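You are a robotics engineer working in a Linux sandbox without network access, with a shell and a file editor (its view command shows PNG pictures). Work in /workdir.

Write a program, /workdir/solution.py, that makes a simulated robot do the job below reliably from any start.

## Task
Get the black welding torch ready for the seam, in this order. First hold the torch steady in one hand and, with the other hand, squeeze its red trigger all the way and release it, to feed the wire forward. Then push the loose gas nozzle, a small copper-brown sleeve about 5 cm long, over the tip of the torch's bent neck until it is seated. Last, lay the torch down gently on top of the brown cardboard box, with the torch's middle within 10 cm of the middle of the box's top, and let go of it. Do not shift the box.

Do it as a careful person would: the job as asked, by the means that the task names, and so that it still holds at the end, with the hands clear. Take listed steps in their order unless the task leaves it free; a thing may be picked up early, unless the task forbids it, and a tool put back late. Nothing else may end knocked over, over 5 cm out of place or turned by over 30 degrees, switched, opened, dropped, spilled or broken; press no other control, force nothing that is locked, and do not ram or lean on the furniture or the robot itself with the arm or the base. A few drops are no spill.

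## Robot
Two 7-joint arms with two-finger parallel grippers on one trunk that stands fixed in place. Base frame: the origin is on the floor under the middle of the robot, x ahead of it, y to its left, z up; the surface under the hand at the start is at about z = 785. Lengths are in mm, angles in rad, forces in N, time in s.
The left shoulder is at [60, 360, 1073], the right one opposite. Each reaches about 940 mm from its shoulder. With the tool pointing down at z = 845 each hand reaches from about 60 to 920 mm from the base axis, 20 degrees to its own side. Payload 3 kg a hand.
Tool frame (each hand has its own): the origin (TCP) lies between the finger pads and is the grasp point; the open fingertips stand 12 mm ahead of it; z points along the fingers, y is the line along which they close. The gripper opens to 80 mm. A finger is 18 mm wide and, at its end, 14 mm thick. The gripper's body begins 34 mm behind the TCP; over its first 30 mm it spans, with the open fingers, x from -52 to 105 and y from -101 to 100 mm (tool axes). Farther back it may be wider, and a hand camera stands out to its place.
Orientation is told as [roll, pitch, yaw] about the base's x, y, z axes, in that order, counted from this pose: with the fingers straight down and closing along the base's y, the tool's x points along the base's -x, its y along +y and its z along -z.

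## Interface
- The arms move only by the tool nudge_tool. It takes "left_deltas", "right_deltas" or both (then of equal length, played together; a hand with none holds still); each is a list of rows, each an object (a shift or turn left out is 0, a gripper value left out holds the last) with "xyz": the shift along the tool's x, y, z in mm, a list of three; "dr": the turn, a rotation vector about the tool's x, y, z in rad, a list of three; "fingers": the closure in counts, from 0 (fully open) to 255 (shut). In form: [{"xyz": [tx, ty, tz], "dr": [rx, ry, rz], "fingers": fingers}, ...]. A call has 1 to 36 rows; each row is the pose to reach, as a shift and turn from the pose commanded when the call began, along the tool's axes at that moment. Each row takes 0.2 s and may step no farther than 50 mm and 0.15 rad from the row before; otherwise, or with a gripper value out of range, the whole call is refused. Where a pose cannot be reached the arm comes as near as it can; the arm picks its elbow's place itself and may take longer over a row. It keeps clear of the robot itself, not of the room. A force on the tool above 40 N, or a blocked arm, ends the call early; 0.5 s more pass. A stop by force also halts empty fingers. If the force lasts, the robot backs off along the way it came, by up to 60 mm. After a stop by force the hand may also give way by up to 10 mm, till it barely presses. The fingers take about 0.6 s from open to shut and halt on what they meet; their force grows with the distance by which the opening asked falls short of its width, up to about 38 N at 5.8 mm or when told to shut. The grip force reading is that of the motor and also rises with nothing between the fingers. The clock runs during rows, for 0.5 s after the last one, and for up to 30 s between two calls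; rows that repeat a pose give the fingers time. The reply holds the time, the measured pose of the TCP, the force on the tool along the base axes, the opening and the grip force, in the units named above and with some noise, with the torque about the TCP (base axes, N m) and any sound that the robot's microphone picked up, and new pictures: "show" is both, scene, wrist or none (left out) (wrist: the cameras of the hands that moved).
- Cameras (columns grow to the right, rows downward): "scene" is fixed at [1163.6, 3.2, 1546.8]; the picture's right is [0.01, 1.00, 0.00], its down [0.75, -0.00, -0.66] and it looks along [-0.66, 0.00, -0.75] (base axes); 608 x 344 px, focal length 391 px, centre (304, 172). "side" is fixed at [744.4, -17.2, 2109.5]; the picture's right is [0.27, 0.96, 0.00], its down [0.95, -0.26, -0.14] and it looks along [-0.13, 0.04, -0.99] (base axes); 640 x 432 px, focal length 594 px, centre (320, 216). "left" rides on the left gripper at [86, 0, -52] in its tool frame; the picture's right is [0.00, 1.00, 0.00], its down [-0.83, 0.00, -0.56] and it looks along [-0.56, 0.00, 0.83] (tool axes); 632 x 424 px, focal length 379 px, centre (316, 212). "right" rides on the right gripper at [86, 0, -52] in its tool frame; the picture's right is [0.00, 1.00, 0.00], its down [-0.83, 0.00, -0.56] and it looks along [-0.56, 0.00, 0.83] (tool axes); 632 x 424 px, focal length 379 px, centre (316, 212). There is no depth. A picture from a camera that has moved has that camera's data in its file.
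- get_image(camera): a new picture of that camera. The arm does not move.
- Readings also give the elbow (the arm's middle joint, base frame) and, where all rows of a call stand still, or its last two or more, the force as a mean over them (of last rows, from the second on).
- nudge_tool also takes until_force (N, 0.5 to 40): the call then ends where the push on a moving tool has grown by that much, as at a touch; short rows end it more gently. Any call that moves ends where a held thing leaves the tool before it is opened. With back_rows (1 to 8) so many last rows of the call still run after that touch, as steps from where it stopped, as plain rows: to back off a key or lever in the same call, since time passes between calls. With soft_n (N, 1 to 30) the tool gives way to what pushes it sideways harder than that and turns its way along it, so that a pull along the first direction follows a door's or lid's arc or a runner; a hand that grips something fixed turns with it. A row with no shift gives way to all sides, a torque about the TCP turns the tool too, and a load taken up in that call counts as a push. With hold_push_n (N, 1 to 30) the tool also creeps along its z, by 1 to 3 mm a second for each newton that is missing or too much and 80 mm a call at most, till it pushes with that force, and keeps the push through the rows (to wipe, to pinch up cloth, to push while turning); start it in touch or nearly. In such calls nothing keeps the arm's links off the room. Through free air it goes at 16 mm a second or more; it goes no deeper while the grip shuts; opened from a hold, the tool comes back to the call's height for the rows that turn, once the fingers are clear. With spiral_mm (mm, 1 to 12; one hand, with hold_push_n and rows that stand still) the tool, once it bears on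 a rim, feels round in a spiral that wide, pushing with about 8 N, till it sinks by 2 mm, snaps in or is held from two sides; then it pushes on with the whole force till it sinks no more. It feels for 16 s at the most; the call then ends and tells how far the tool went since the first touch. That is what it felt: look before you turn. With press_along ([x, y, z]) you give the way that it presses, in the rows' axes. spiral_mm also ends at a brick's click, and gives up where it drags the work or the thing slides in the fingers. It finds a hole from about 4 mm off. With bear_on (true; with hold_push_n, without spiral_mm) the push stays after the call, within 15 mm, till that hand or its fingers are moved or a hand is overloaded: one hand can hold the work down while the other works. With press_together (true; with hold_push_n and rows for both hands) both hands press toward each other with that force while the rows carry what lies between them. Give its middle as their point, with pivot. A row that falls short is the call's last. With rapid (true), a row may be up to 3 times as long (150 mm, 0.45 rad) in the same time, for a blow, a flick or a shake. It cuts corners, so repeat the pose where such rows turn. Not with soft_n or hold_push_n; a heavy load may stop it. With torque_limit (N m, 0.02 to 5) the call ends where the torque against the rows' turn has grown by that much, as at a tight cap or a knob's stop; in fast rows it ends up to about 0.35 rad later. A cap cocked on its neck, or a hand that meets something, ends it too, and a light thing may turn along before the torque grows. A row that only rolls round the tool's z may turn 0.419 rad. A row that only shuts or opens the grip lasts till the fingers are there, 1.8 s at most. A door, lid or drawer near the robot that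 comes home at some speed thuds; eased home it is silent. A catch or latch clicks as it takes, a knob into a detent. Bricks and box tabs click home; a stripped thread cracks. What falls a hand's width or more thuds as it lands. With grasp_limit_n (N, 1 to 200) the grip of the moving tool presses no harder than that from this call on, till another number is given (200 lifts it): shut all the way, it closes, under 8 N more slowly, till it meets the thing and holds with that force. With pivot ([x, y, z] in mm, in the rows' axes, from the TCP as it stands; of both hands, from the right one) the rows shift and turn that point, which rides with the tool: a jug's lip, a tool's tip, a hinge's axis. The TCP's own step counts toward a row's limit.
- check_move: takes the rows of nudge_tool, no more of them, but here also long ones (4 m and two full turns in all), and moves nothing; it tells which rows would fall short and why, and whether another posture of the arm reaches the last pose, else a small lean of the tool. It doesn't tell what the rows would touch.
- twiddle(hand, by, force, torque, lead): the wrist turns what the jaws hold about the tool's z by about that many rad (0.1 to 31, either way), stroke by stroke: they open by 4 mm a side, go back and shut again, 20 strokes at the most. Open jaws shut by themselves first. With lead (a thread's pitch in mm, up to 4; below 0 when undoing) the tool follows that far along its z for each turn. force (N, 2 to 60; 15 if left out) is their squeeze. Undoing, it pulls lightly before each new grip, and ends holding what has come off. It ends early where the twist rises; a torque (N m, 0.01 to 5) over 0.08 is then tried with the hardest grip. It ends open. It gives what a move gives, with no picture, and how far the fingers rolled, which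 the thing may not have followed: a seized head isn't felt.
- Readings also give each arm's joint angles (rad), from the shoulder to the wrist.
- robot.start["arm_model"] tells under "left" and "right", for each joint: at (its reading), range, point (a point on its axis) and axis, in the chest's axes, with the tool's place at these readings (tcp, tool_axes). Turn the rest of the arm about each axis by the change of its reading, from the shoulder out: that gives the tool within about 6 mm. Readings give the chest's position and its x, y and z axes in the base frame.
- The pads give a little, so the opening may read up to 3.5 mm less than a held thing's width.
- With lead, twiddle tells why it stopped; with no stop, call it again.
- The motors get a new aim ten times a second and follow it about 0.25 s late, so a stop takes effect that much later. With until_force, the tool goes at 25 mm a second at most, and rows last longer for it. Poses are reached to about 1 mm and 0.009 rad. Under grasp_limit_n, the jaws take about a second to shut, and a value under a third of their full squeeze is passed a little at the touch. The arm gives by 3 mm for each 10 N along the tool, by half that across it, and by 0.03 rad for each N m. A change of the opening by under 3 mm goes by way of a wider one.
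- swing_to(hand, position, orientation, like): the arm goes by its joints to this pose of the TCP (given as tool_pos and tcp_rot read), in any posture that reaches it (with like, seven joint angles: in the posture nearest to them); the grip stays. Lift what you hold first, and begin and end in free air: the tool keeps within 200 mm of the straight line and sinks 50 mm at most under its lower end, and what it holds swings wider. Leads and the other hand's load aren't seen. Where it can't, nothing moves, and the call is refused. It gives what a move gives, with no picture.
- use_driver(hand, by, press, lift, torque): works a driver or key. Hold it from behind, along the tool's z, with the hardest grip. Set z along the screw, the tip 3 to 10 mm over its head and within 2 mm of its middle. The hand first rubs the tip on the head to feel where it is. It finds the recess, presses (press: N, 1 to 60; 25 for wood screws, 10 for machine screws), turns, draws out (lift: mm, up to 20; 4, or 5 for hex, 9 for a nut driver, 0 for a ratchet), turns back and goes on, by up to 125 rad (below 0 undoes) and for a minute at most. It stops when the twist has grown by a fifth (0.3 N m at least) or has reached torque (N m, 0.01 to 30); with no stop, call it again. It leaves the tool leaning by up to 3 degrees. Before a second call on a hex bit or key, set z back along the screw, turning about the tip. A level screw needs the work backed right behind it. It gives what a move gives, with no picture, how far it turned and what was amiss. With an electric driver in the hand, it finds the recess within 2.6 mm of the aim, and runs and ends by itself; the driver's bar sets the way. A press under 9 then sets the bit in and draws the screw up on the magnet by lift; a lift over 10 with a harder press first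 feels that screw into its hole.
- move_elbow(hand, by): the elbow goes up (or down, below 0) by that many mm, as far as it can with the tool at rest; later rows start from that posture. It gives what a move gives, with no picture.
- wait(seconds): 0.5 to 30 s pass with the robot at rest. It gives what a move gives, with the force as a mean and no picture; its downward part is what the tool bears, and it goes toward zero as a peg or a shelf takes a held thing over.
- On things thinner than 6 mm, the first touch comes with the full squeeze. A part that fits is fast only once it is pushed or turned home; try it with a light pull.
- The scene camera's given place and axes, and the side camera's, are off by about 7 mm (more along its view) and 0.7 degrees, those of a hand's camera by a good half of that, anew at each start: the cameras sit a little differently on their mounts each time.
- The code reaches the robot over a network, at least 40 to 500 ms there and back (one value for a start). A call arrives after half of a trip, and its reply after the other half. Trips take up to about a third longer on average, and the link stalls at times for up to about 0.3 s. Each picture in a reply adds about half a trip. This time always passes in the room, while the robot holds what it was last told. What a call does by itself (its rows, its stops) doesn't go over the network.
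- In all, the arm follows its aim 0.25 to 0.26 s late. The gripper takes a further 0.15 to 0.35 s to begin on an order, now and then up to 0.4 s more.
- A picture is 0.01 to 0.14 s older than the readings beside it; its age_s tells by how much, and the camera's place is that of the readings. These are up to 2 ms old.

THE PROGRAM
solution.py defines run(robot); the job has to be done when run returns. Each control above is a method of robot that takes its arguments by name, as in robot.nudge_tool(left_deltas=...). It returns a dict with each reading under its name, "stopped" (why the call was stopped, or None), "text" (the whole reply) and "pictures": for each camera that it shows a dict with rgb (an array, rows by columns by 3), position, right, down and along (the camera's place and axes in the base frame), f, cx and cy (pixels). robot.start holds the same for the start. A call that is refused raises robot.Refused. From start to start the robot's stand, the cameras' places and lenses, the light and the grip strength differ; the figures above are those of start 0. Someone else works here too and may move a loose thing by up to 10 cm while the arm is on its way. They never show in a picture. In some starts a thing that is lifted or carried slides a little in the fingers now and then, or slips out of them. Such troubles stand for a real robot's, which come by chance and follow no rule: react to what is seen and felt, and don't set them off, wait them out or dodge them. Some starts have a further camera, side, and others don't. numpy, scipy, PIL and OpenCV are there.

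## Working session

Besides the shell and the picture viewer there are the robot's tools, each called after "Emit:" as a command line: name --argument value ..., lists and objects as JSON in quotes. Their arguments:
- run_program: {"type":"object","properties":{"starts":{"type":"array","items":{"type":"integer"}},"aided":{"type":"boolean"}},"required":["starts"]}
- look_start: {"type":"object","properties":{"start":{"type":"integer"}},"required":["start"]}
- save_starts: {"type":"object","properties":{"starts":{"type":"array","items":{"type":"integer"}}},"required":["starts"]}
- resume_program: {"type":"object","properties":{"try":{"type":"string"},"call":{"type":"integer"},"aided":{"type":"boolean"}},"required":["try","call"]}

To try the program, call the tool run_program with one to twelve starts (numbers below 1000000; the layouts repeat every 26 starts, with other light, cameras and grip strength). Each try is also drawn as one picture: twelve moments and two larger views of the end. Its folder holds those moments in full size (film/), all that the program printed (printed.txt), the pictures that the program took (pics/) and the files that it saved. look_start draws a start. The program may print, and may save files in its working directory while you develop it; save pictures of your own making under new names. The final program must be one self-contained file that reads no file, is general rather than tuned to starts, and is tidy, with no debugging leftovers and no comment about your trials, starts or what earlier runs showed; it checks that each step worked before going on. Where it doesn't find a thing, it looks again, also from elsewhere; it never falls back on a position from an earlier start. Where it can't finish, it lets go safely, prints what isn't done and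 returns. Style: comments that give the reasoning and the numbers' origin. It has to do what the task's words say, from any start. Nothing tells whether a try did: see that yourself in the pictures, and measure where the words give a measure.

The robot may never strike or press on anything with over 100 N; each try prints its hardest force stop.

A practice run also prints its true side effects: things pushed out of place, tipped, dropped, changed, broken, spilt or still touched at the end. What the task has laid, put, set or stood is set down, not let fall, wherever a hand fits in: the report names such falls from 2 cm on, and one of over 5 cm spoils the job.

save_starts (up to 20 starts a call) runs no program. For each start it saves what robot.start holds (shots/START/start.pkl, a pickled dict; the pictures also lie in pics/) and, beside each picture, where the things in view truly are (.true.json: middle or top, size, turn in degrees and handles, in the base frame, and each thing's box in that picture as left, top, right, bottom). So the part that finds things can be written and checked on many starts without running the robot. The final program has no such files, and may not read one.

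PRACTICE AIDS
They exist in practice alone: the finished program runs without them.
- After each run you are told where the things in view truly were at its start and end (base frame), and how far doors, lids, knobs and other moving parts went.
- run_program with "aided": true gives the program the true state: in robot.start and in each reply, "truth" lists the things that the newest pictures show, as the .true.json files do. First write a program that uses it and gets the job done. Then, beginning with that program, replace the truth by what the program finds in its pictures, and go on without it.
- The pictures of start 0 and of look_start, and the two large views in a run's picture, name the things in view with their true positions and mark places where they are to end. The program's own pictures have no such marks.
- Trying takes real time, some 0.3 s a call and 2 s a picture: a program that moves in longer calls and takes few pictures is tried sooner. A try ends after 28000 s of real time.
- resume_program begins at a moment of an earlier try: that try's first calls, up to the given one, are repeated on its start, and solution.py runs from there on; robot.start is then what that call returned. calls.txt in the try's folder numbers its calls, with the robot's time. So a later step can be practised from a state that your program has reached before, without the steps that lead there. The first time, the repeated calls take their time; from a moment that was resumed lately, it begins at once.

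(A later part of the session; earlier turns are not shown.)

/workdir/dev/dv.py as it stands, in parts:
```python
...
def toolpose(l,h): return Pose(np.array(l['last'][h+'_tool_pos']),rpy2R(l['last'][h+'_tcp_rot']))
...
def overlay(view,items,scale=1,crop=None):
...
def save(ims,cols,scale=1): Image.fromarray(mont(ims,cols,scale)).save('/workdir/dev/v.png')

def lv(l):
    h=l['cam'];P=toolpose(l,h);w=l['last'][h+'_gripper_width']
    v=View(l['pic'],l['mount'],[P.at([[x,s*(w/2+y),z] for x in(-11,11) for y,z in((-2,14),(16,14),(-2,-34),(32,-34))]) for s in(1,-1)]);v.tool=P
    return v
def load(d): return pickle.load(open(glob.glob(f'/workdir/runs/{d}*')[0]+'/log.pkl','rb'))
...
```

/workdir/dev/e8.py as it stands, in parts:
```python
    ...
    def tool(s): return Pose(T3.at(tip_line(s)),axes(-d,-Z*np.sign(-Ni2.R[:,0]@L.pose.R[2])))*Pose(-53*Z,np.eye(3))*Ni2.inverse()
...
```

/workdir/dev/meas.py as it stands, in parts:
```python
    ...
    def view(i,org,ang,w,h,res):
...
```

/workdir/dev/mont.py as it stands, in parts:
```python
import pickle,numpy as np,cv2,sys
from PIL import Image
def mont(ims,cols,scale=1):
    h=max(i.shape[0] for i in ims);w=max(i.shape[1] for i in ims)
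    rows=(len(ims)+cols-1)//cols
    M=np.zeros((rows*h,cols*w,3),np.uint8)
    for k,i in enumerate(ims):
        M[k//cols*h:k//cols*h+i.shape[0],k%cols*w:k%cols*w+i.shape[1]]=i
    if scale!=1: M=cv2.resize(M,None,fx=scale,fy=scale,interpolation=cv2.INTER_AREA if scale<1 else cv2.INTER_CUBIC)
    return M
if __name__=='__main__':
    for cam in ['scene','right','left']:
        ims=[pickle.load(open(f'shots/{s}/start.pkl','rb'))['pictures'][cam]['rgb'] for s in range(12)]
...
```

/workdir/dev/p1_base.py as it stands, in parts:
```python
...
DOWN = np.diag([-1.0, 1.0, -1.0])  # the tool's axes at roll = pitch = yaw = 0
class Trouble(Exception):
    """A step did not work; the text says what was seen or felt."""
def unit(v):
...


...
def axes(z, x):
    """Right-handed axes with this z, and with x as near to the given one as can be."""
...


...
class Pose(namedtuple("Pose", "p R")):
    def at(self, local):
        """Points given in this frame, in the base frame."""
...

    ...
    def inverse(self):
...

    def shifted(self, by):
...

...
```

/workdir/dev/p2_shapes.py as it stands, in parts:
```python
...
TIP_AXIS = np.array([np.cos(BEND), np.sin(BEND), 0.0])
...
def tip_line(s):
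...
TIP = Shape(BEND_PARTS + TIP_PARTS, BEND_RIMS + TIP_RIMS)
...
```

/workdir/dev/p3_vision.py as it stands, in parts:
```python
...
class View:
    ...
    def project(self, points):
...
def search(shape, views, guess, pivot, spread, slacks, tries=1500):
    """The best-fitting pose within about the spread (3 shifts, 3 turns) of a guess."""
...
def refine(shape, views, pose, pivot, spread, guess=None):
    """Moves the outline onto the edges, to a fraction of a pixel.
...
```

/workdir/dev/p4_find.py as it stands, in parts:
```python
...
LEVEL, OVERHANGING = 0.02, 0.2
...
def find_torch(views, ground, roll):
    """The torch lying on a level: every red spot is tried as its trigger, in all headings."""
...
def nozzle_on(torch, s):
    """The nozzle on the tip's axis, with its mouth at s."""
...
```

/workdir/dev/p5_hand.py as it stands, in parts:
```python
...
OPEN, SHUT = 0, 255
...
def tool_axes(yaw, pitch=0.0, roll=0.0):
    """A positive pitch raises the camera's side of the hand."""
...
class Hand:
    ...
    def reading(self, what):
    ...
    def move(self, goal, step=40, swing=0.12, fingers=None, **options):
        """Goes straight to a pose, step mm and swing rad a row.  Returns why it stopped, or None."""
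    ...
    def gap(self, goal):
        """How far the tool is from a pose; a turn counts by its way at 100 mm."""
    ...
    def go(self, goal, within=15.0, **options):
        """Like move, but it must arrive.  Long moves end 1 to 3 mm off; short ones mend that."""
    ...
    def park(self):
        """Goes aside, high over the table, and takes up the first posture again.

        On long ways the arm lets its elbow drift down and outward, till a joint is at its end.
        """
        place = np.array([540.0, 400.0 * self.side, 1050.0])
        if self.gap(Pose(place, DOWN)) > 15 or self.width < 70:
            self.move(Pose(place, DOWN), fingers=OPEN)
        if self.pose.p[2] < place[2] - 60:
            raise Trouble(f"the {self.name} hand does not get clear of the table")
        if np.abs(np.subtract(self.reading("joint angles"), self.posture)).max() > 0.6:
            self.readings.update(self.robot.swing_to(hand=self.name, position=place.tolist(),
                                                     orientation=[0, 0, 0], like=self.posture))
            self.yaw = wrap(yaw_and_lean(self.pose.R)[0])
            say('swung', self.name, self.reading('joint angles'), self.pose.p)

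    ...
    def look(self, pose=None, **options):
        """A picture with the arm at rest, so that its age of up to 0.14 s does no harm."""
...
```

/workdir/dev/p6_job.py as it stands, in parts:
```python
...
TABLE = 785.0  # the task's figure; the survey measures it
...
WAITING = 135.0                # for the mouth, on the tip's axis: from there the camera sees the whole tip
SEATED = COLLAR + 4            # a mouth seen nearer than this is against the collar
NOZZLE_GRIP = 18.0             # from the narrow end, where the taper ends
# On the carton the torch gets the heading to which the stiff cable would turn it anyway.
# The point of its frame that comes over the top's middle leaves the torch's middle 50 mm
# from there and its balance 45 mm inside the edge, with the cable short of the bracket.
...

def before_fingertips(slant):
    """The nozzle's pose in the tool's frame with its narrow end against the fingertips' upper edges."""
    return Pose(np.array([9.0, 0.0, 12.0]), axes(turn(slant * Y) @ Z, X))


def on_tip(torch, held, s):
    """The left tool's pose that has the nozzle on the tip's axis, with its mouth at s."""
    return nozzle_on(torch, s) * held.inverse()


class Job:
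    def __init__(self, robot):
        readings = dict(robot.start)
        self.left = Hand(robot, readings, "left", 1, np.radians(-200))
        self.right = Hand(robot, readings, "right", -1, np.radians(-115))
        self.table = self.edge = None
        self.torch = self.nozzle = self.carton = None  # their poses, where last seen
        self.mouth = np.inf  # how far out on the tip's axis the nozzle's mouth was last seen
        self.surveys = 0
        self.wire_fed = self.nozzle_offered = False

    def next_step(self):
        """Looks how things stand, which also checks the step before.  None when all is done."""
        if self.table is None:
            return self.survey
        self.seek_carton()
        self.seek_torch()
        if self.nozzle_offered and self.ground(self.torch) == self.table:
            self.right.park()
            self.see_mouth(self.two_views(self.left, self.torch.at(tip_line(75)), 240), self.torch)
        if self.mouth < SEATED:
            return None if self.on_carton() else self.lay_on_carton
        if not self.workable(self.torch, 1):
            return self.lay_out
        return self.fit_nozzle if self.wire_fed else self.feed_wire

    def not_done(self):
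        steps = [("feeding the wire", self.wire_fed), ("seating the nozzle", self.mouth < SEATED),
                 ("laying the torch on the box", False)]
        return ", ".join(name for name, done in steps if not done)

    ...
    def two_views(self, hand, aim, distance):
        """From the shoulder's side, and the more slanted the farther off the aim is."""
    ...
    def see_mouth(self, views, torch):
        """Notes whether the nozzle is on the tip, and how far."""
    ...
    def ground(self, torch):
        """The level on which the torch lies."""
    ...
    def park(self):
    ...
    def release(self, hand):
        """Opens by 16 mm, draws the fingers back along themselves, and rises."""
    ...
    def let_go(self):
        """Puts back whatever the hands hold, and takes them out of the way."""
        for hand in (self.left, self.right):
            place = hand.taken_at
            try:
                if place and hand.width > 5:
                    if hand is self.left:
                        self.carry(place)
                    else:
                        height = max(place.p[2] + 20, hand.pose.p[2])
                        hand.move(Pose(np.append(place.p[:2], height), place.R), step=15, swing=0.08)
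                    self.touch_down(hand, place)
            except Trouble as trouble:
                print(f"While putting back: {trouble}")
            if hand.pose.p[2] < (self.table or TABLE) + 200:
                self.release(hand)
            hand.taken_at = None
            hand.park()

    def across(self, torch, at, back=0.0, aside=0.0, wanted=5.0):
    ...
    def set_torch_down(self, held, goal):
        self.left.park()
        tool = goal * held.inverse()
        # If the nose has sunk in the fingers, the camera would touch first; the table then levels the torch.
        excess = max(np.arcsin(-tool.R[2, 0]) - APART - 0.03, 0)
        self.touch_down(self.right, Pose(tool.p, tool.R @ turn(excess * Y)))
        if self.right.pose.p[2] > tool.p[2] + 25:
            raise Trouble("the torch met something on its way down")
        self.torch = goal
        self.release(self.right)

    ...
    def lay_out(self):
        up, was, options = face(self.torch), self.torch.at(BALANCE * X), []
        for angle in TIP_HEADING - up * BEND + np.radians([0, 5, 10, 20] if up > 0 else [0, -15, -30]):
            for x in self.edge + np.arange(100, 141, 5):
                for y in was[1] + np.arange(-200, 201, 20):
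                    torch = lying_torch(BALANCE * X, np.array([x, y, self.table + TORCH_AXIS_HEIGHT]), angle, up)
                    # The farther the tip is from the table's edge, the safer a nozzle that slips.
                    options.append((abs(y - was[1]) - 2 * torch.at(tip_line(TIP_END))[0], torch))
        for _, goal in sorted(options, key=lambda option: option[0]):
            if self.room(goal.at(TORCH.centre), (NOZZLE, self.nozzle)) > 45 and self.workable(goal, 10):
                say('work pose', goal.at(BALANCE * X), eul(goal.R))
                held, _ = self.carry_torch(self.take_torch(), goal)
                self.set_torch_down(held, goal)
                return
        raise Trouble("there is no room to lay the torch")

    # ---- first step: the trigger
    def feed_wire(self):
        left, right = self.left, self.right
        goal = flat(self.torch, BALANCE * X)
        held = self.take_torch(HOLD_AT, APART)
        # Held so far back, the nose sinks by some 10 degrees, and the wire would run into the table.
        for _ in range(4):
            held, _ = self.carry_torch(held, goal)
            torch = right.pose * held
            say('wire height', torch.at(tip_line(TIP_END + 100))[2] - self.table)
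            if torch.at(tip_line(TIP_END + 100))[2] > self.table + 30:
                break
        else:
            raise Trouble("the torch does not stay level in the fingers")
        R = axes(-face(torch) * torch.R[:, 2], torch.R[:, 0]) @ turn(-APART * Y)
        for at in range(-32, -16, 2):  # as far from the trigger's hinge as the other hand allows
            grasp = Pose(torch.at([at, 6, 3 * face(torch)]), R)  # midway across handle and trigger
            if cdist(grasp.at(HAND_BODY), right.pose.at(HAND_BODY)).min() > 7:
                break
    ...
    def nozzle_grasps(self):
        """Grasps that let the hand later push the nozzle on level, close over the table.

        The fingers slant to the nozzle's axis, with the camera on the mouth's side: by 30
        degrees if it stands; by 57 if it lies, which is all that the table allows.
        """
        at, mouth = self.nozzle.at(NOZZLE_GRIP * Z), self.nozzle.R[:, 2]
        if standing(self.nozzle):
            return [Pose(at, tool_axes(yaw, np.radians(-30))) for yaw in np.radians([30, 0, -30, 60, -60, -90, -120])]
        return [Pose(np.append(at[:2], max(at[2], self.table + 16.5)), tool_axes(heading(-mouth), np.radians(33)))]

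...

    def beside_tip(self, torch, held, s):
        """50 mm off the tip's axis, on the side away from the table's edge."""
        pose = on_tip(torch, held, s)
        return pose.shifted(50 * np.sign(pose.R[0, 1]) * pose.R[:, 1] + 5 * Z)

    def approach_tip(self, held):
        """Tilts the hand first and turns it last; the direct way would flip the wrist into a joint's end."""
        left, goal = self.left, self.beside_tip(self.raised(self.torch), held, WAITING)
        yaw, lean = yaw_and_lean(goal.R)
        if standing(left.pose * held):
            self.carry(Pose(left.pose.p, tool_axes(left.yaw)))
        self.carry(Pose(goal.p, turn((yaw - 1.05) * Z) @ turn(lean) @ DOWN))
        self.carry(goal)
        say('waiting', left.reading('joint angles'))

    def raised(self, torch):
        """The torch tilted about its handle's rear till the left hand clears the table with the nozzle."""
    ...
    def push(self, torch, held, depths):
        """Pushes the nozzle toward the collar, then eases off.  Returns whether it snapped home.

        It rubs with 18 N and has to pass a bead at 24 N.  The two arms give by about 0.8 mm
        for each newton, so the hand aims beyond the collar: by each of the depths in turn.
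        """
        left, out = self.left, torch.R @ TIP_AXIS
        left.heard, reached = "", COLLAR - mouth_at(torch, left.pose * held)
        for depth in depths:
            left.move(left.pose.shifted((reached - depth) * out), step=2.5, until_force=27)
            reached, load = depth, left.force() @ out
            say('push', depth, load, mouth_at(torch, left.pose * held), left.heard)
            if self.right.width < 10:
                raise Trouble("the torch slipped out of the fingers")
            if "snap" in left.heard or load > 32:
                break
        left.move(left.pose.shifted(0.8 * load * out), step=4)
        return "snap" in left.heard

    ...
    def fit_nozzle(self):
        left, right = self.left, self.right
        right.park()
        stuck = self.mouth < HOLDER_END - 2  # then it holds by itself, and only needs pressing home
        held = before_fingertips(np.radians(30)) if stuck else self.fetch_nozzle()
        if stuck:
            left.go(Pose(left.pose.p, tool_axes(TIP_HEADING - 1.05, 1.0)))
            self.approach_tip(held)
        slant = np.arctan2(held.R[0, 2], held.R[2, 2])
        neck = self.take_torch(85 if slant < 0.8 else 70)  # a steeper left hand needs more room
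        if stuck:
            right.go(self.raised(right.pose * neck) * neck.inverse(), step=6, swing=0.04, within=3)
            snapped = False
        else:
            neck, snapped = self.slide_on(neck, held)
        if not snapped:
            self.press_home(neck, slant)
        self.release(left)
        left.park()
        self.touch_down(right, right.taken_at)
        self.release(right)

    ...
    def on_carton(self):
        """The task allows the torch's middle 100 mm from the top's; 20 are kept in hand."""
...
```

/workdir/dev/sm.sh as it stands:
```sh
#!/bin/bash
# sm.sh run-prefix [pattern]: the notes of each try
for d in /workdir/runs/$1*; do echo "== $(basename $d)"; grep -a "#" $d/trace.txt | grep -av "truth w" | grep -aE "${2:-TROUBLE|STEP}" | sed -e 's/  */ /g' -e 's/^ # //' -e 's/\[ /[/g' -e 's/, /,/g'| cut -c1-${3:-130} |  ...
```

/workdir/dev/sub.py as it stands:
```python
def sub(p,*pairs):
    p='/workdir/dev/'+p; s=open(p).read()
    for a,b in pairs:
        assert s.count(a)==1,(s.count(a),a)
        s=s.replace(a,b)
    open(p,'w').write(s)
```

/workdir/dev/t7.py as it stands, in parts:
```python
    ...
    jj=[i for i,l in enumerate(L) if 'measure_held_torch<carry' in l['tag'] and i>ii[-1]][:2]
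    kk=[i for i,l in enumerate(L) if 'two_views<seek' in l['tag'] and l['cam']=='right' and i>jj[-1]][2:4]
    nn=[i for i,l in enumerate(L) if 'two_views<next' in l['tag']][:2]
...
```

```bash
cd /workdir; cat > dev/jt.py <<'EOF'
import sys,pickle,glob,numpy as np
for r in sys.argv[2:]:
    d=glob.glob(f'/workdir/runs/{r}*')[0]; L=pickle.load(open(d+'/log.pkl','rb')); print(d)
    for l in L:
        if l['cam']=='left' and any(k in l['tag'] for k in sys.argv[1].split(',')):
            print('  ',l['tag'][:28].ljust(28),np.round(l['last']['left_tool_pos']),np.degrees(l['last']['left_tcp_rot']).round(),np.round(l['last']['left_joint angles'],2),np.round(l['last']['left_elbow']))
EOF
python3 dev/jt.py take_nozzle,measure_tip 026_start1 026_start5 026_start4; dev/sm.sh 026_start5 "FAULT|TROUBLE|STEP|nozzle|push|entered|tip|wire|waiting" 120; dev/sm.sh 026_start2 "FAULT|TROUBLE|STEP|nozzle|push|entered|tip|wire" 100;  dev/sm.sh 026_start[346] "FAULT|TROUBLE|STEP|push|entered|tip|wire" 70
```

```text
/workdir/runs/026_start1
   99 take_nozzle<fetch_nozzle  [620. 169. 872.] [ -0. -30.   0.] [ 0.77  0.42 -0.52  2.32 -0.7  -0.06  1.04] [ 229.  253. 1331.]
   131 take_nozzle<fetch_nozzle [572. 210. 852.] [-0. 33. 72.] [ 0.24  0.39 -0.09  2.17  0.83  0.88  0.78] [ 252.  320. 1332.]
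   146 measure_tip<mtip         [565. 179. 847.] [ -0.  31. 132.] [0.36 0.34 0.07 2.32 1.65 0.18 1.13] [ 229.  292. 1344.]
   148 measure_tip<mtip         [526. 147. 841.] [  0.  31. 132.] [0.42 0.32 0.11 2.35 1.85 0.13 1.  ] [ 218.  281. 1348.]
   151 measure_tip<mtip         [563. 184. 847.] [  0.  33. 133.] [0.34 0.33 0.07 2.32 1.75 0.21 1.02] [ 227.  292. 1344.]
   153 measure_tip<mtip         [526. 148. 840.] [  0.  32. 133.] [0.42 0.32 0.1  2.34 1.97 0.16 0.89] [ 219.  281. 1346.]
/workdir/runs/026_start5
   98 take_nozzle<fetch_nozzle  [621. 170. 872.] [  0. -30.  -0.] [ 0.69  0.42 -0.46  2.28 -0.91 -0.03  1.22] [ 235.  267. 1332.]
   144 take_nozzle<free_nozzle  [691.  -3. 857.] [ -0.  20. 176.] [ 0.02  0.82  0.61  1.65 -1.    0.65 -2.05] [ 337.  309. 1236.]
   161 take_nozzle<fetch_nozzle [642. 254. 852.] [ -0.  33. 100.] [-0.29  0.48  0.4   2.12  0.78  0.56  1.14] [ 273.  391. 1318.]
   175 measure_tip<mtip         [560. 181. 847.] [  0.  30. 133.] [-0.3   0.44  0.76  2.34  1.47 -0.06  1.18] [ 255.  362. 1336.]
   177 measure_tip<mtip         [524. 146. 841.] [  0.  30. 133.] [-0.09  0.41  0.63  2.28  2.   -0.05  0.74] [ 250.  325. 1336.]
   180 measure_tip<mtip         [562. 182. 845.] [  0.  35. 132.] [-0.19  0.41  0.61  2.28  1.9   0.06  0.74] [ 252.  350. 1337.]
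   182 measure_tip<mtip         [524. 150. 840.] [  0.  35. 132.] [-0.02  0.37  0.51  2.3   2.22  0.08  0.52] [ 243.  323. 1342.]
/workdir/runs/026_start4
   99 take_nozzle<fetch_nozzle  [572. 205. 871.] [  0. -30.  30.] [ 0.26  0.26  0.04  2.36 -1.23  0.42  1.94] [ 213.  315. 1358.]
   116 measure_tip<mtip         [539. 240. 836.] [ -0.  58. 132.] [-1.03  0.69  1.09  2.42  2.29  0.33 -0.18] [ 240.  519. 1290.]
   118 measure_tip<mtip         [501. 205. 831.] [  1.  59. 133.] [-0.98  0.63  1.08  2.52  2.45  0.44 -0.29] [ 244.  500. 1303.]
== 026_start5
STEP survey;STEP lay_out;STEP feed_wire;wire height 13.6;wire height 52.98;STEP fit_nozzle;seek nozzle [650.08 170.39 837.19] [-180. -0. 180.] 0.97;nozzle rooms [12. 32. 39. 6. 66. 77. 76.];nozzle check [2.05 0.19 0. ] 0.96 [0.688,0.415,-0.463,2.281,-0.909,-0.033,1.222];FAULT bycarton;TROUBLE induced slip;STEP fit_nozzle;seek nozzle [705.48 -27.88 793.28] [-178.8 -90. 76.4] 0.45;seek nozzle [698.18 5.84 793.24] [177.9 -90. -57.7] 0.49;seek nozzle [590.27 67.52 793.2 ] [-0.2 -90. -90. ] 0.32;seek nozzle [706.04 20.02 792.93] [-0.5 -90. 101.2] 0.91;nozzle rooms [-17.];free nozzle [710.93 -6.02 801.15] [0. 20. 175.6] 15.13 66;nozzle check [0.04 -0.37 -0.02] 0.98 [0.017,0.824,0.607,1.648,-0.995,0.654,-2.049];seek nozzle [645.45 240.58 793.02] [174.7 -90. -74.3] 0.92;nozzle rooms [118.];nozzle check [-0.09 -0.67 -0.03] 1.0 [-0.288,0.48,0.398,2.121,0.775,0.562,1.143];waiting [-0.26,0.482,0.721,2.276,1.677,-0.068,0.951];held nozzle [-0.4 0.07 -0.26] [-0.1 -0.3 0. ] 1.0 16.9;tip [0.69 3.15 -9.42] [-7.4 1. -0. ] 0.62 [538.16 135.59 814.62];held nozzle [-0.27 -0.05 -0.13] [0. -0.2 -0. ] 0.88 16.9;tip [0.1 1.07 1.1 ] [1.1 -0. 0. ] 0.69 [537.28 135.34 835.14];entered 64.78 None;push 24 22.55 28.68 snap;TROUBLE the left hand does not get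 clear of the table;
== 026_start2
STEP survey;STEP lay_out;STEP feed_wire;wire height -10.19;wire height 65.59;STEP fit_nozzle;seek nozzle [600.16 120.23 837.24] [-180. 0. 180.] 0.93;nozzle rooms [13. 32. 39. 5. 66. 75. 75.];nozzle check [0.7 0.17 -0.03] 0.98 [0.499,0.333,-0.152,2.292,-1.33,0.134,1.663];held nozzle [-0.1 0.11 -0.07] [-0.1 -0.1 0. ] 1.0 17.7;tip [4.79 -0.35 -6.04] [-3.4 0.8 -0.6] 0.65 [496.3 81.89 822.13];held nozzle [-0.09 -0.01 1.93] [0. -0.1 -0. ] 0.88 17.7;tip [-3.14 2.46 -1.28] [-0. 0.4 0.1] 0.85 [492.06 84.47 830.99];FAULT hang;TROUBLE induced slip;on tip 88.9 89.22 score 6.95 0.71;STEP fit_nozzle;nozzle rooms [20.];nozzle check [0.36 -0.01 -0.04] 1.0 [0.471,0.307,0.188,2.316,2.217,0.073,0.731];held nozzle [-0.12 -0.1 0.44] [0.1 -0.1 -0. ] 1.0 17.3;tip [1.44 1.58 -6.57] [-4.6 0.8 -0.2] 0.56 [493.68 84.13 819.29];held nozzle [-0.17 -0.07 0.13] [0.1 -0.1 -0. ] 1.0 17.3;tip [0.45 -1.26 -3.15] [-2.7 0.2 0. ] 0.56 [494.85 83.19 824.79];held nozzle [-0.03 -0.13 1.21] [0.1 -0. -0. ] 0.88 17.3;tip [-1.57 0.8 0.08] [-0.4 -0.2 0.4] 0.45 [492.83 83.67 832.42];TROUBLE the torch's tip is not to be seen at rest;on tip 95.47 95.42 score 1.94 0.24;STEP fit_nozzle;seek nozzle [467.15 114.1 793.16] [-1.4 -89.9 133.5] 0.93;nozzle rooms [65.];nozzle check [0.15 -0.35 -0.03] 0.96 [0.541,0.202,0.091,2.461,2.274,0.126,0.674];held nozzle [-0.21 0.27 0.12] [-0.2 -0.2 0. ] 1.0 17.0;tip [2.25 3.55 -6.81] [-4.7 0.8 -0.3] 0.62 [498.44 86.5 819.98];held nozzle [-0.19 -0.16 -0.29] [0.1 -0.1 -0. ] 0.89 17.0;tip [-0.57 -1.23 -3.78] [-2.9 0.3 0.5] 0.53 [496.59 85.52 824.71];held nozzle [-0.25 -0.04 0.82] [0. -0.2 -0. ] 0.84 17.0;tip [0.56 -0.24 -0.7 ] [-1. -0. -0.1] 0.52 [497.81 84.69 830.99];TROUBLE the torch's tip is not to be seen at rest;on tip 48.08 47.58 score 1.04 0.49;STEP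 fit_nozzle;seek nozzle [466.69 114.55 793.19] [-1.4 -89.9 133.7] 0.95;nozzle rooms [66.];nozzle check [0.02 -0.34 -0.04] 0.96 [0.534,0.197,0.089,2.464,2.288,0.133,0.661];held nozzle [-0.07 0.09 1.61] [-0.1 -0.1 0. ] 0.83 17.1;tip [3.45 0.92 -8.75] [-6.8 0.9 -0.8] 0.53 [504.93 85.3 817.1 ];held nozzle [-0.03 -0.2 -0.09] [0.1 0. 0. ] 0.83 17.1;tip [-2.34 1.1 -1.48] [-1.5 0. 0.9] 0.5 [502.82 85.26 828.46];held nozzle [-0.22 0.15 0.13] [-0.1 -0.2 0. ] 0.84 17.1;tip [0.02 -0.24 -0.27] [-0.5 -0. -0. ] 0.52 [503.39 85.26 832.07];TROUBLE the torch's tip is not to be seen at rest;on tip 48.84 49.52 score 1.04 0.41;STEP fit_nozzle;seek nozzle [466.7 112.2 793.24] [-1.3 -89.9 133.7] 0.92;nozzle rooms [65.];nozzle check [-0.13 -0.39 -0.03] 1.0 [0.534,0.208,0.096,2.454,2.281,0.126,0.672];held nozzle [0.41 0.24 1.52] [-0.1 0.3 -0. ] 0.84 17.1;tip [3.4 3.13 -5.68] [-4.4 0.6 -0.7] 0.76 [501.95 86.92 819.63];held nozzle [-0.22 -0.04 -0.11] [0. -0.2 -0. ] 1.0 17.1;tip [-0.75 -0.38 -3.49] [-2.8 0.3 0.6] 0.59 [500.23 85.45 825.99];held nozzle [-0.27 0.01 -0.06] [-0. -0.2 0. ] 0.95 17.1;tip [0.03 0.35 -0.46] [0.8 0.3 0.4] 0.69 [499.79 84.95 832.52];entered 65.89 None;push 24 19.19 27.08 snap;on tip 45.92 46.51 score 6.41 0.89;STEP lay_on_carton;FAULT overbox;TROUBLE induced slip;STEP lay_on_carton;STEP None;
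== 026_start3
STEP survey;STEP lay_out;FAULT torch1;TROUBLE induced slip;STEP feed_wire;wire height -12.16;wire height 71.18;STEP lay_out;STEP fit_nozzle;tip [3.16 3.1 -4.98] [-2.9 0.7 -1.2] 0.86 [510.59 132.17 823.53];entered 65.14 None;FAULT stuck;push -2 14.74 50.76 ;TROUBLE induced slip;on tip 61.15 61.47 score 6.25 0.83;STEP fit_nozzle;on tip 55.56 57.36 score 5.73 0.9;push 9 19.78 44.64 ;push 12 22.16 42.74 ;push 15 25.28 39.99 ;push 18 18.56 33.83 ;push 21 19.45 31.3 ;push 24 19.87 29.24 snap;on tip 44.41 44.39 score 6.31 0.87;STEP lay_on_carton;STEP None;
== 026_start4
STEP survey;STEP lay_out;STEP feed_wire;wire height -11.27;wire height 72.38;STEP fit_nozzle;tip [2.95 2.44 -4.42] [-2.3 0.7 -0.9] 0.82 [518.13 195.16 824.05];entered 65.93 None;push 24 20.59 27.04 ;on tip 58.58 60.33 score 6.01 0.93;push 9 18.07 41.68 ;push 12 18.21 39.32 ;push 15 17.94 36.4 ;push 18 18.03 33.12 ;push 21 19.55 30.87 snap;on tip 43.82 43.7 score 6.14 0.72;STEP lay_on_carton;STEP None;
== 026_start6
STEP survey;STEP lay_out;STEP feed_wire;wire height -7.79;wire height 61.11;STEP fit_nozzle;tip [3.84 3.39 -5.61] [-2.8 0.8 -1.3] 0.79 [512.38 90.44 824.5 ];FAULT neck;TROUBLE induced slip;STEP fit_nozzle;tip [0.7 3.4 -4.79] [-1.6 0.9 -0.6] 0.82 [481.2 81.09 826.08];entered 66.3 None;push 24 23.38 28.62 snap;on tip 44.66 44.52 score 6.78 0.91;STEP lay_on_carton;FAULT beforebox;TROUBLE induced slip;on tip 47.35 47.78 score 2.76 0.55;STEP lay_on_carton;STEP None;
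```

```bash
cd /workdir; cat > dev/t10.py <<'EOF'
exec(open('/workdir/dev/dv.py').read())
def say(*a): pass
L=load('026_start2')
ii=[i for i,l in enumerate(L) if 'measure_tip' in l['tag']]
ims=[]
for k in (8,20):
    vs=[lv(L[i]) for i in ii[k:k+2]]
    R=toolpose(L[ii[k]],'right')
    along=unit(-R.R[:,0]); g=Pose(R.p-70*along+2*R.R[:,2],axes(np.cross(along,np.cross(Z,along)),along))
    t=search(TIP,vs,g,70*X,[4,3,3,.12,.04,.04],(8,4,2)); t,s=refine(TIP,vs,t,70*X,[4,3,3,.15,.04,.04])
    print(s); ims+=[overlay(v,[(TIP,t)]) for v in vs]
L=load('026_start6')
ims+=[l['pic']['rgb'] for l in L if 'two_views<next' in l['tag']][-2:]
save(ims,2,0.9)
EOF
python3 dev/t10.py
```

```text
0.45161290322580644
0.6071428571428571
```

View /workdir/dev/v.png

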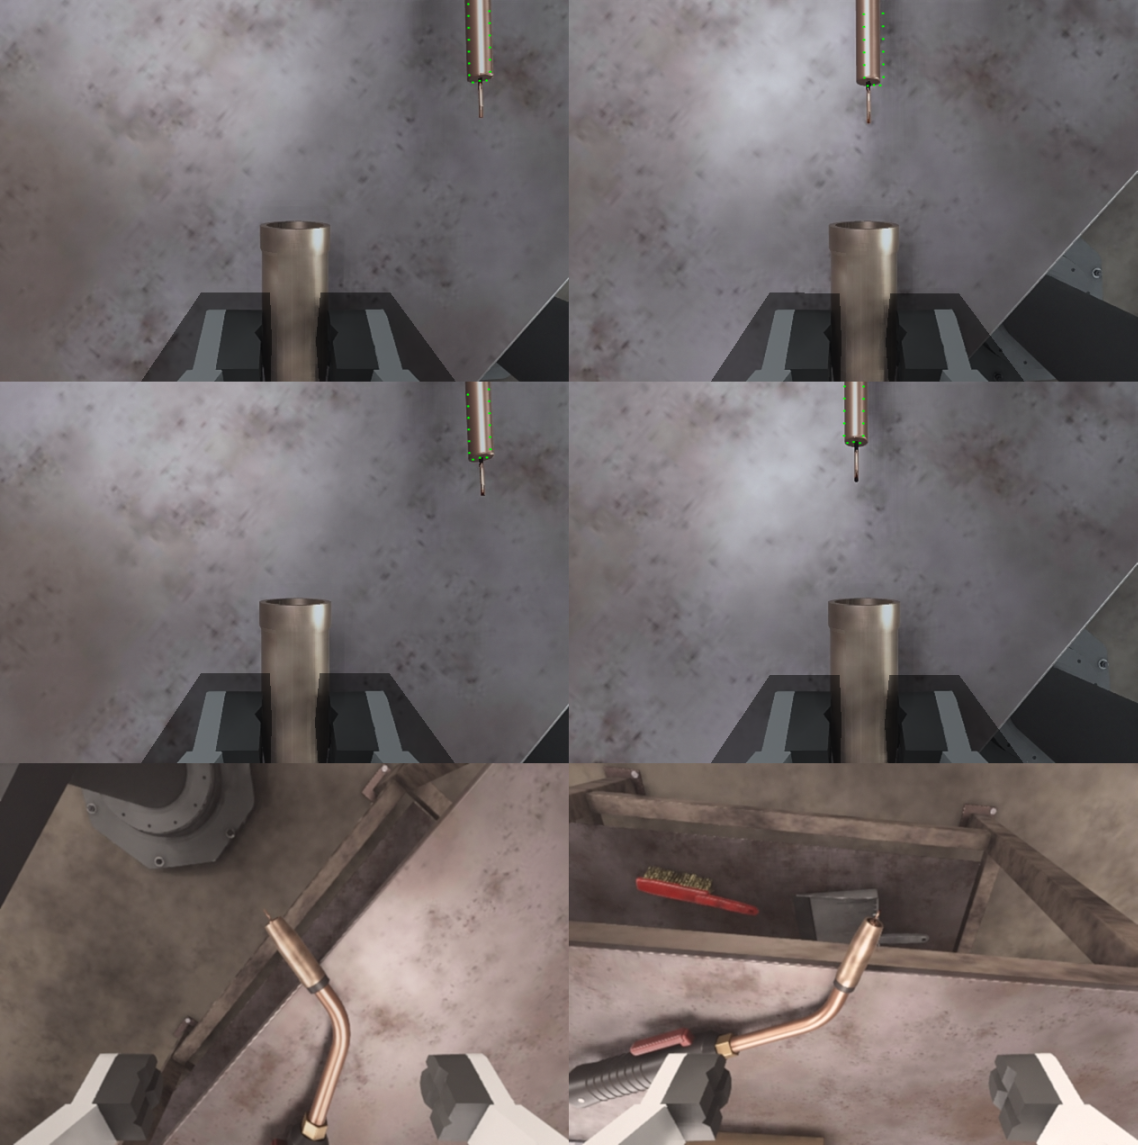

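```bash
cd /workdir; cat > dev/t11.py <<'EOF'
exec(open('/workdir/dev/dv.py').read())
def say(*a): pass
def strip(v,torch):
    s=np.arange(70,190,0.5); c=torch.at(tip_line(s[:,None]))
    side=unit(np.cross(torch.R@TIP_AXIS,c[0]-v.camera.p))
    pts=c[None]+np.arange(-14,14,0.5)[:,None,None]*side
    px,_=v.project(pts)
    return cv2.remap(v.picture['rgb'],px.astype(np.float32),None,cv2.INTER_CUBIC)
rows=[]
for r in sys.argv[1:]:
    L=load(r)
    first=[i for i,l in enumerate(L) if 'take_torch<feed_wire' in l['tag']][0]
    # the last pair of every run of right-hand seek views after the squeeze
    ii=[i for i,l in enumerate(L) if i>first and 'two_views<seek' in l['tag'] and l['cam']=='right' and not (i+1<len(L) and 'two_views<seek' in L[i+1]['tag'] and L[i+1]['cam']=='right')]
    ims=[]
    for i in (ii if len(ii)<=5 else ii[:3]+ii[-2:]):
        vs=[lv(L[i-1]),lv(L[i])]
        t,s=max(find_torch(vs,785,LEVEL),find_torch(vs,855,OVERHANGING),key=lambda f:f[1])
        im=np.vstack([strip(v,t) for v in vs]); cv2.putText(im,r[-6:]+' '+L[i]['tag'].split()[0],(3,12),0,.45,(255,255,0),1,cv2.LINE_AA); ims.append(im)
    rows+=ims+[np.zeros_like(ims[0])]*(5-len(ims))
save(rows,5,1)
EOF
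python3 dev/t11.py 026_start1 026_start2 026_start3 026_start4 026_start5 026_start6
```

```text
(no output)
```

View /workdir/dev/v.png

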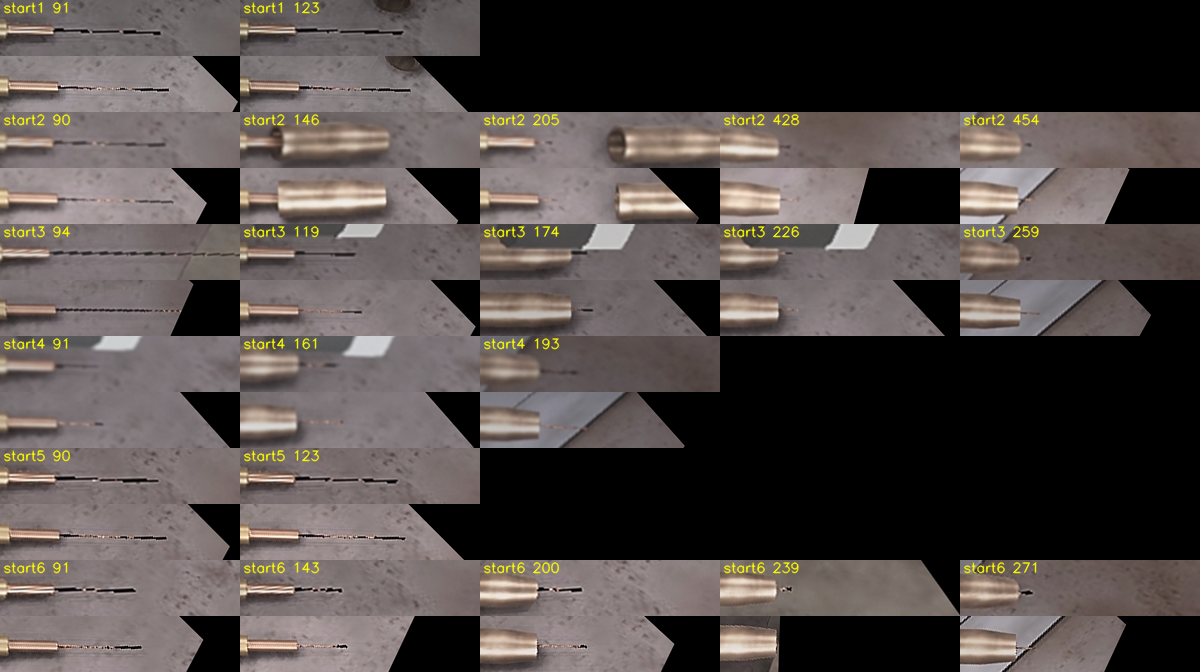

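```bash
cd /workdir; dev/sm.sh 026_start[26] "FAULT|STEP|seek torch|middle on|touch|^ *# check" 100 | sed -e 's/.*\(STEP lay_on_carton.*FAULT\)/\1/' | cut -c1-900; cat > dev/ed.py <<'EOF'
import sys; sys.path.insert(0,'/workdir/dev')
from sub import sub
s=open('/workdir/dev/p6_job.py').read()
def between(a,b): return s[s.index(a):s.index(b)]
sub('p5_hand.py',
("""        if self.gap(Pose(place, DOWN)) > 15 or self.width < 70:
            self.move(Pose(place, DOWN), fingers=OPEN)
        if self.pose.p[2] < place[2] - 60:
            raise Trouble(f"the {self.name} hand does not get clear of the table")
        if np.abs(np.subtract(self.reading("joint angles"), self.posture)).max() > 0.6:
""","""        if self.pose.R[2, 2] > -0.9:  # a leaning hand that turned at once would flip its wrist
            self.move(Pose(place, tool_axes(self.yaw)), fingers=OPEN)
        if self.gap(Pose(place, DOWN)) > 15 or self.width < 70:
            self.move(Pose(place, DOWN), fingers=OPEN)
        if self.pose.p[2] < place[2] - 100:  # a swing may sink by 50 mm, and the carton is 70 high
            raise Trouble(f"the {self.name} hand does not get clear of the table")
        if np.abs(np.subtract(self.reading("joint angles"), self.posture)).max() > 0.6 or self.gap(Pose(place, DOWN)) > 15:
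"""))
sub('p6_job.py',
("        self.wire_fed = self.nozzle_offered = False\n","        self.wire_fed = self.nozzle_offered = self.seated = self.laid_down = False\n"),
("""        if self.nozzle_offered and self.ground(self.torch) == self.table:
            self.right.park()
            self.see_mouth(self.two_views(self.left, self.torch.at(tip_line(75)), 240), self.torch)
        if self.mouth < SEATED:
            return None if self.on_carton() else self.lay_on_carton
""","""        if self.nozzle_offered and not self.seated:
            self.right.park()
            self.see_mouth(self.two_views(self.left, self.torch.at(tip_line(75)), 240), self.torch)
            self.seated = self.mouth < SEATED
        if self.seated:  # a torch that slipped and fell onto the carton is laid down anew
            return None if self.laid_down and self.on_carton() else self.lay_on_carton
"""),
("""("seating the nozzle", self.mouth < SEATED),""","""("seating the nozzle", self.seated),"""),
("""            if self.mouth < SEATED:
                fits.append""","""            if self.seated:
                fits.append"""),
("""            if hand.pose.p[2] < (self.table or TABLE) + 200:
                self.release(hand)
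            hand.taken_at = None
            hand.park()
""","""            if hand.pose.p[2] < (self.table or TABLE) + 200:
                self.release(hand)
            hand.taken_at = None
        self.park()
"""),
("""        left, right = self.left, self.right
        for _ in range(3):
            right.go(self.raised(right.pose * neck) * neck.inverse(), step=6, swing=0.04, within=3)
            guess, grip = right.pose * neck, neck.inverse().p
            views = [left.look(pose, step=15) for pose in (self.beside_tip(guess, held, WAITING), on_tip(guess, held, WAITING))]
""","""        left, right = self.left, self.right
        # The steeper the hand, the higher and nearer it has to come to have the whole tip in view.
        steep = max(slant_of(held) - SLANT, 0)
        for _ in range(4):
            right.go(self.raised(right.pose * neck) * neck.inverse(), step=6, swing=0.04, within=3)
            guess, grip = right.pose * neck, neck.inverse().p
            views = [left.look(place(guess, held, WAITING - 40 * steep).shifted(55 * steep * Z), step=15)
                     for place in (beside_tip, on_tip)]
"""),
(between("    def beside_tip(self","    def approach_tip"),""),
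("self.beside_tip(self.raised","beside_tip(self.raised"),
("""    return nozzle_on(torch, s) * held.inverse()

""",'''    return nozzle_on(torch, s) * held.inverse()


def beside_tip(torch, held, s):
    """Like on_tip, but 50 mm off the axis, on the side away from the table's edge."""
    pose = on_tip(torch, held, s)
    return pose.shifted(50 * np.sign(pose.R[0, 1]) * pose.R[:, 1] + 5 * Z)

'''),
('''def before_fingertips(slant):''','''def slant_of(held):
    """The angle between the fingers and the nozzle that they hold."""
    return np.arctan2(held.R[0, 2], held.R[2, 2])


def before_fingertips(slant):'''),
("slant = np.arctan2(held.R[0, 2], held.R[2, 2])\n        neck","slant = slant_of(held)\n        neck"),
("before_fingertips(np.radians(30)) if stuck","before_fingertips(SLANT) if stuck"),
("tool_axes(yaw, np.radians(-30)))","tool_axes(yaw, -SLANT))"),
("NOZZLE_GRIP = 18.0             # from the narrow end, where the taper ends\n",
 "NOZZLE_GRIP = 18.0             # from the narrow end, where the taper ends\nSLANT = np.radians(30)         # of the fingers to the nozzle's axis; keeps the hand off the table when that is level\n"),
("""        self.left.park()
        # Upright""","""        self.laid_down = False
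        self.left.park()
        # Upright"""),
("""                self.set_torch_down(held, goal)
                self.right.park()
""","""                self.set_torch_down(held, goal)
                self.laid_down = True
                self.right.park()
"""),
("""        if self.right.pose.p[2] > tool.p[2] + 25:
            raise Trouble("the torch met something on its way down")
""","""        if self.right.width < 10:
            raise Trouble("the torch slipped out of the fingers")
        if self.right.pose.p[2] > tool.p[2] + 25:
            raise Trouble("the torch met something on its way down")
"""))
EOF
python3 dev/ed.py; sed -i 's/    if due(.wait.): drop(self.left)/    if due("wait"): drop(self.left)/' dev/mkf.py; python3 dev/mkf.py 7:carry1 8:hang,overbox 9:wait,torch2 10:carry3,grip20 11:bycarton 12:carry2,carry4,torch3 && dev/mk.sh dev/faults.py
```

```text
== 026_start2
STEP lay_on_carton;check [-1.16 0.02 0.05] [0. 0.5 -0.2] 0.7 room 15.36 [0.442,0.208,-0.161,2.279,0.028,0.668,-1.155];FAULT overbox;seek torch [732.65 -117.96 872.25] [-6.1 0.6 99.5] 0.5;seek torch [738.89 -113.01 873.13] [-8.6 0.2 97. ] 0.72;middle on the carton [-84.29 -3.42 14.36];STEP lay_on_carton;check [-0.71 0.2 -0.07] [0. -0.5 -0.1] 0.65 room 7.57 [0.337,0.592,-0.101,1.473,0.058,1.082,-1.459];touch [-0.26 1.32 4.64];seek torch [762.11 -94.15 873.43] [-11.3 0.6 86.7] 0.72;middle on the carton [-60.29 21.53 13.1 ];STEP None;
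== 026_start6
STEP lay_on_carton;check [-1.21 0.62 -0.09] [0.1 0.4 -0.4] 0.7 room 16.35 [0.431,0.206,-0.148,2.278,0.014,0.665,-1.21];FAULT beforebox;seek torch [526.63 -132.93 802.65] [-0. 1.4 114.1] 0.68;seek torch [526.56 -132.65 802.8 ] [0. 1.4 114.3] 0.62;middle on the carton [-295.34 -31.92 -52.2 ];STEP lay_on_carton;check [-1.79 0.42 -0.22] [0. 0.7 -0.7] 0.56 room 34.22 [0.627,0.188,-0.288,2.314,0.052,0.651,-1.693];touch [0.98 -0.2 2.78];seek torch [764.38 -94.25 873.03] [-9.4 0.2 87.1] 0.7;middle on the carton [-58.11 21.69 13.95];STEP None;
```

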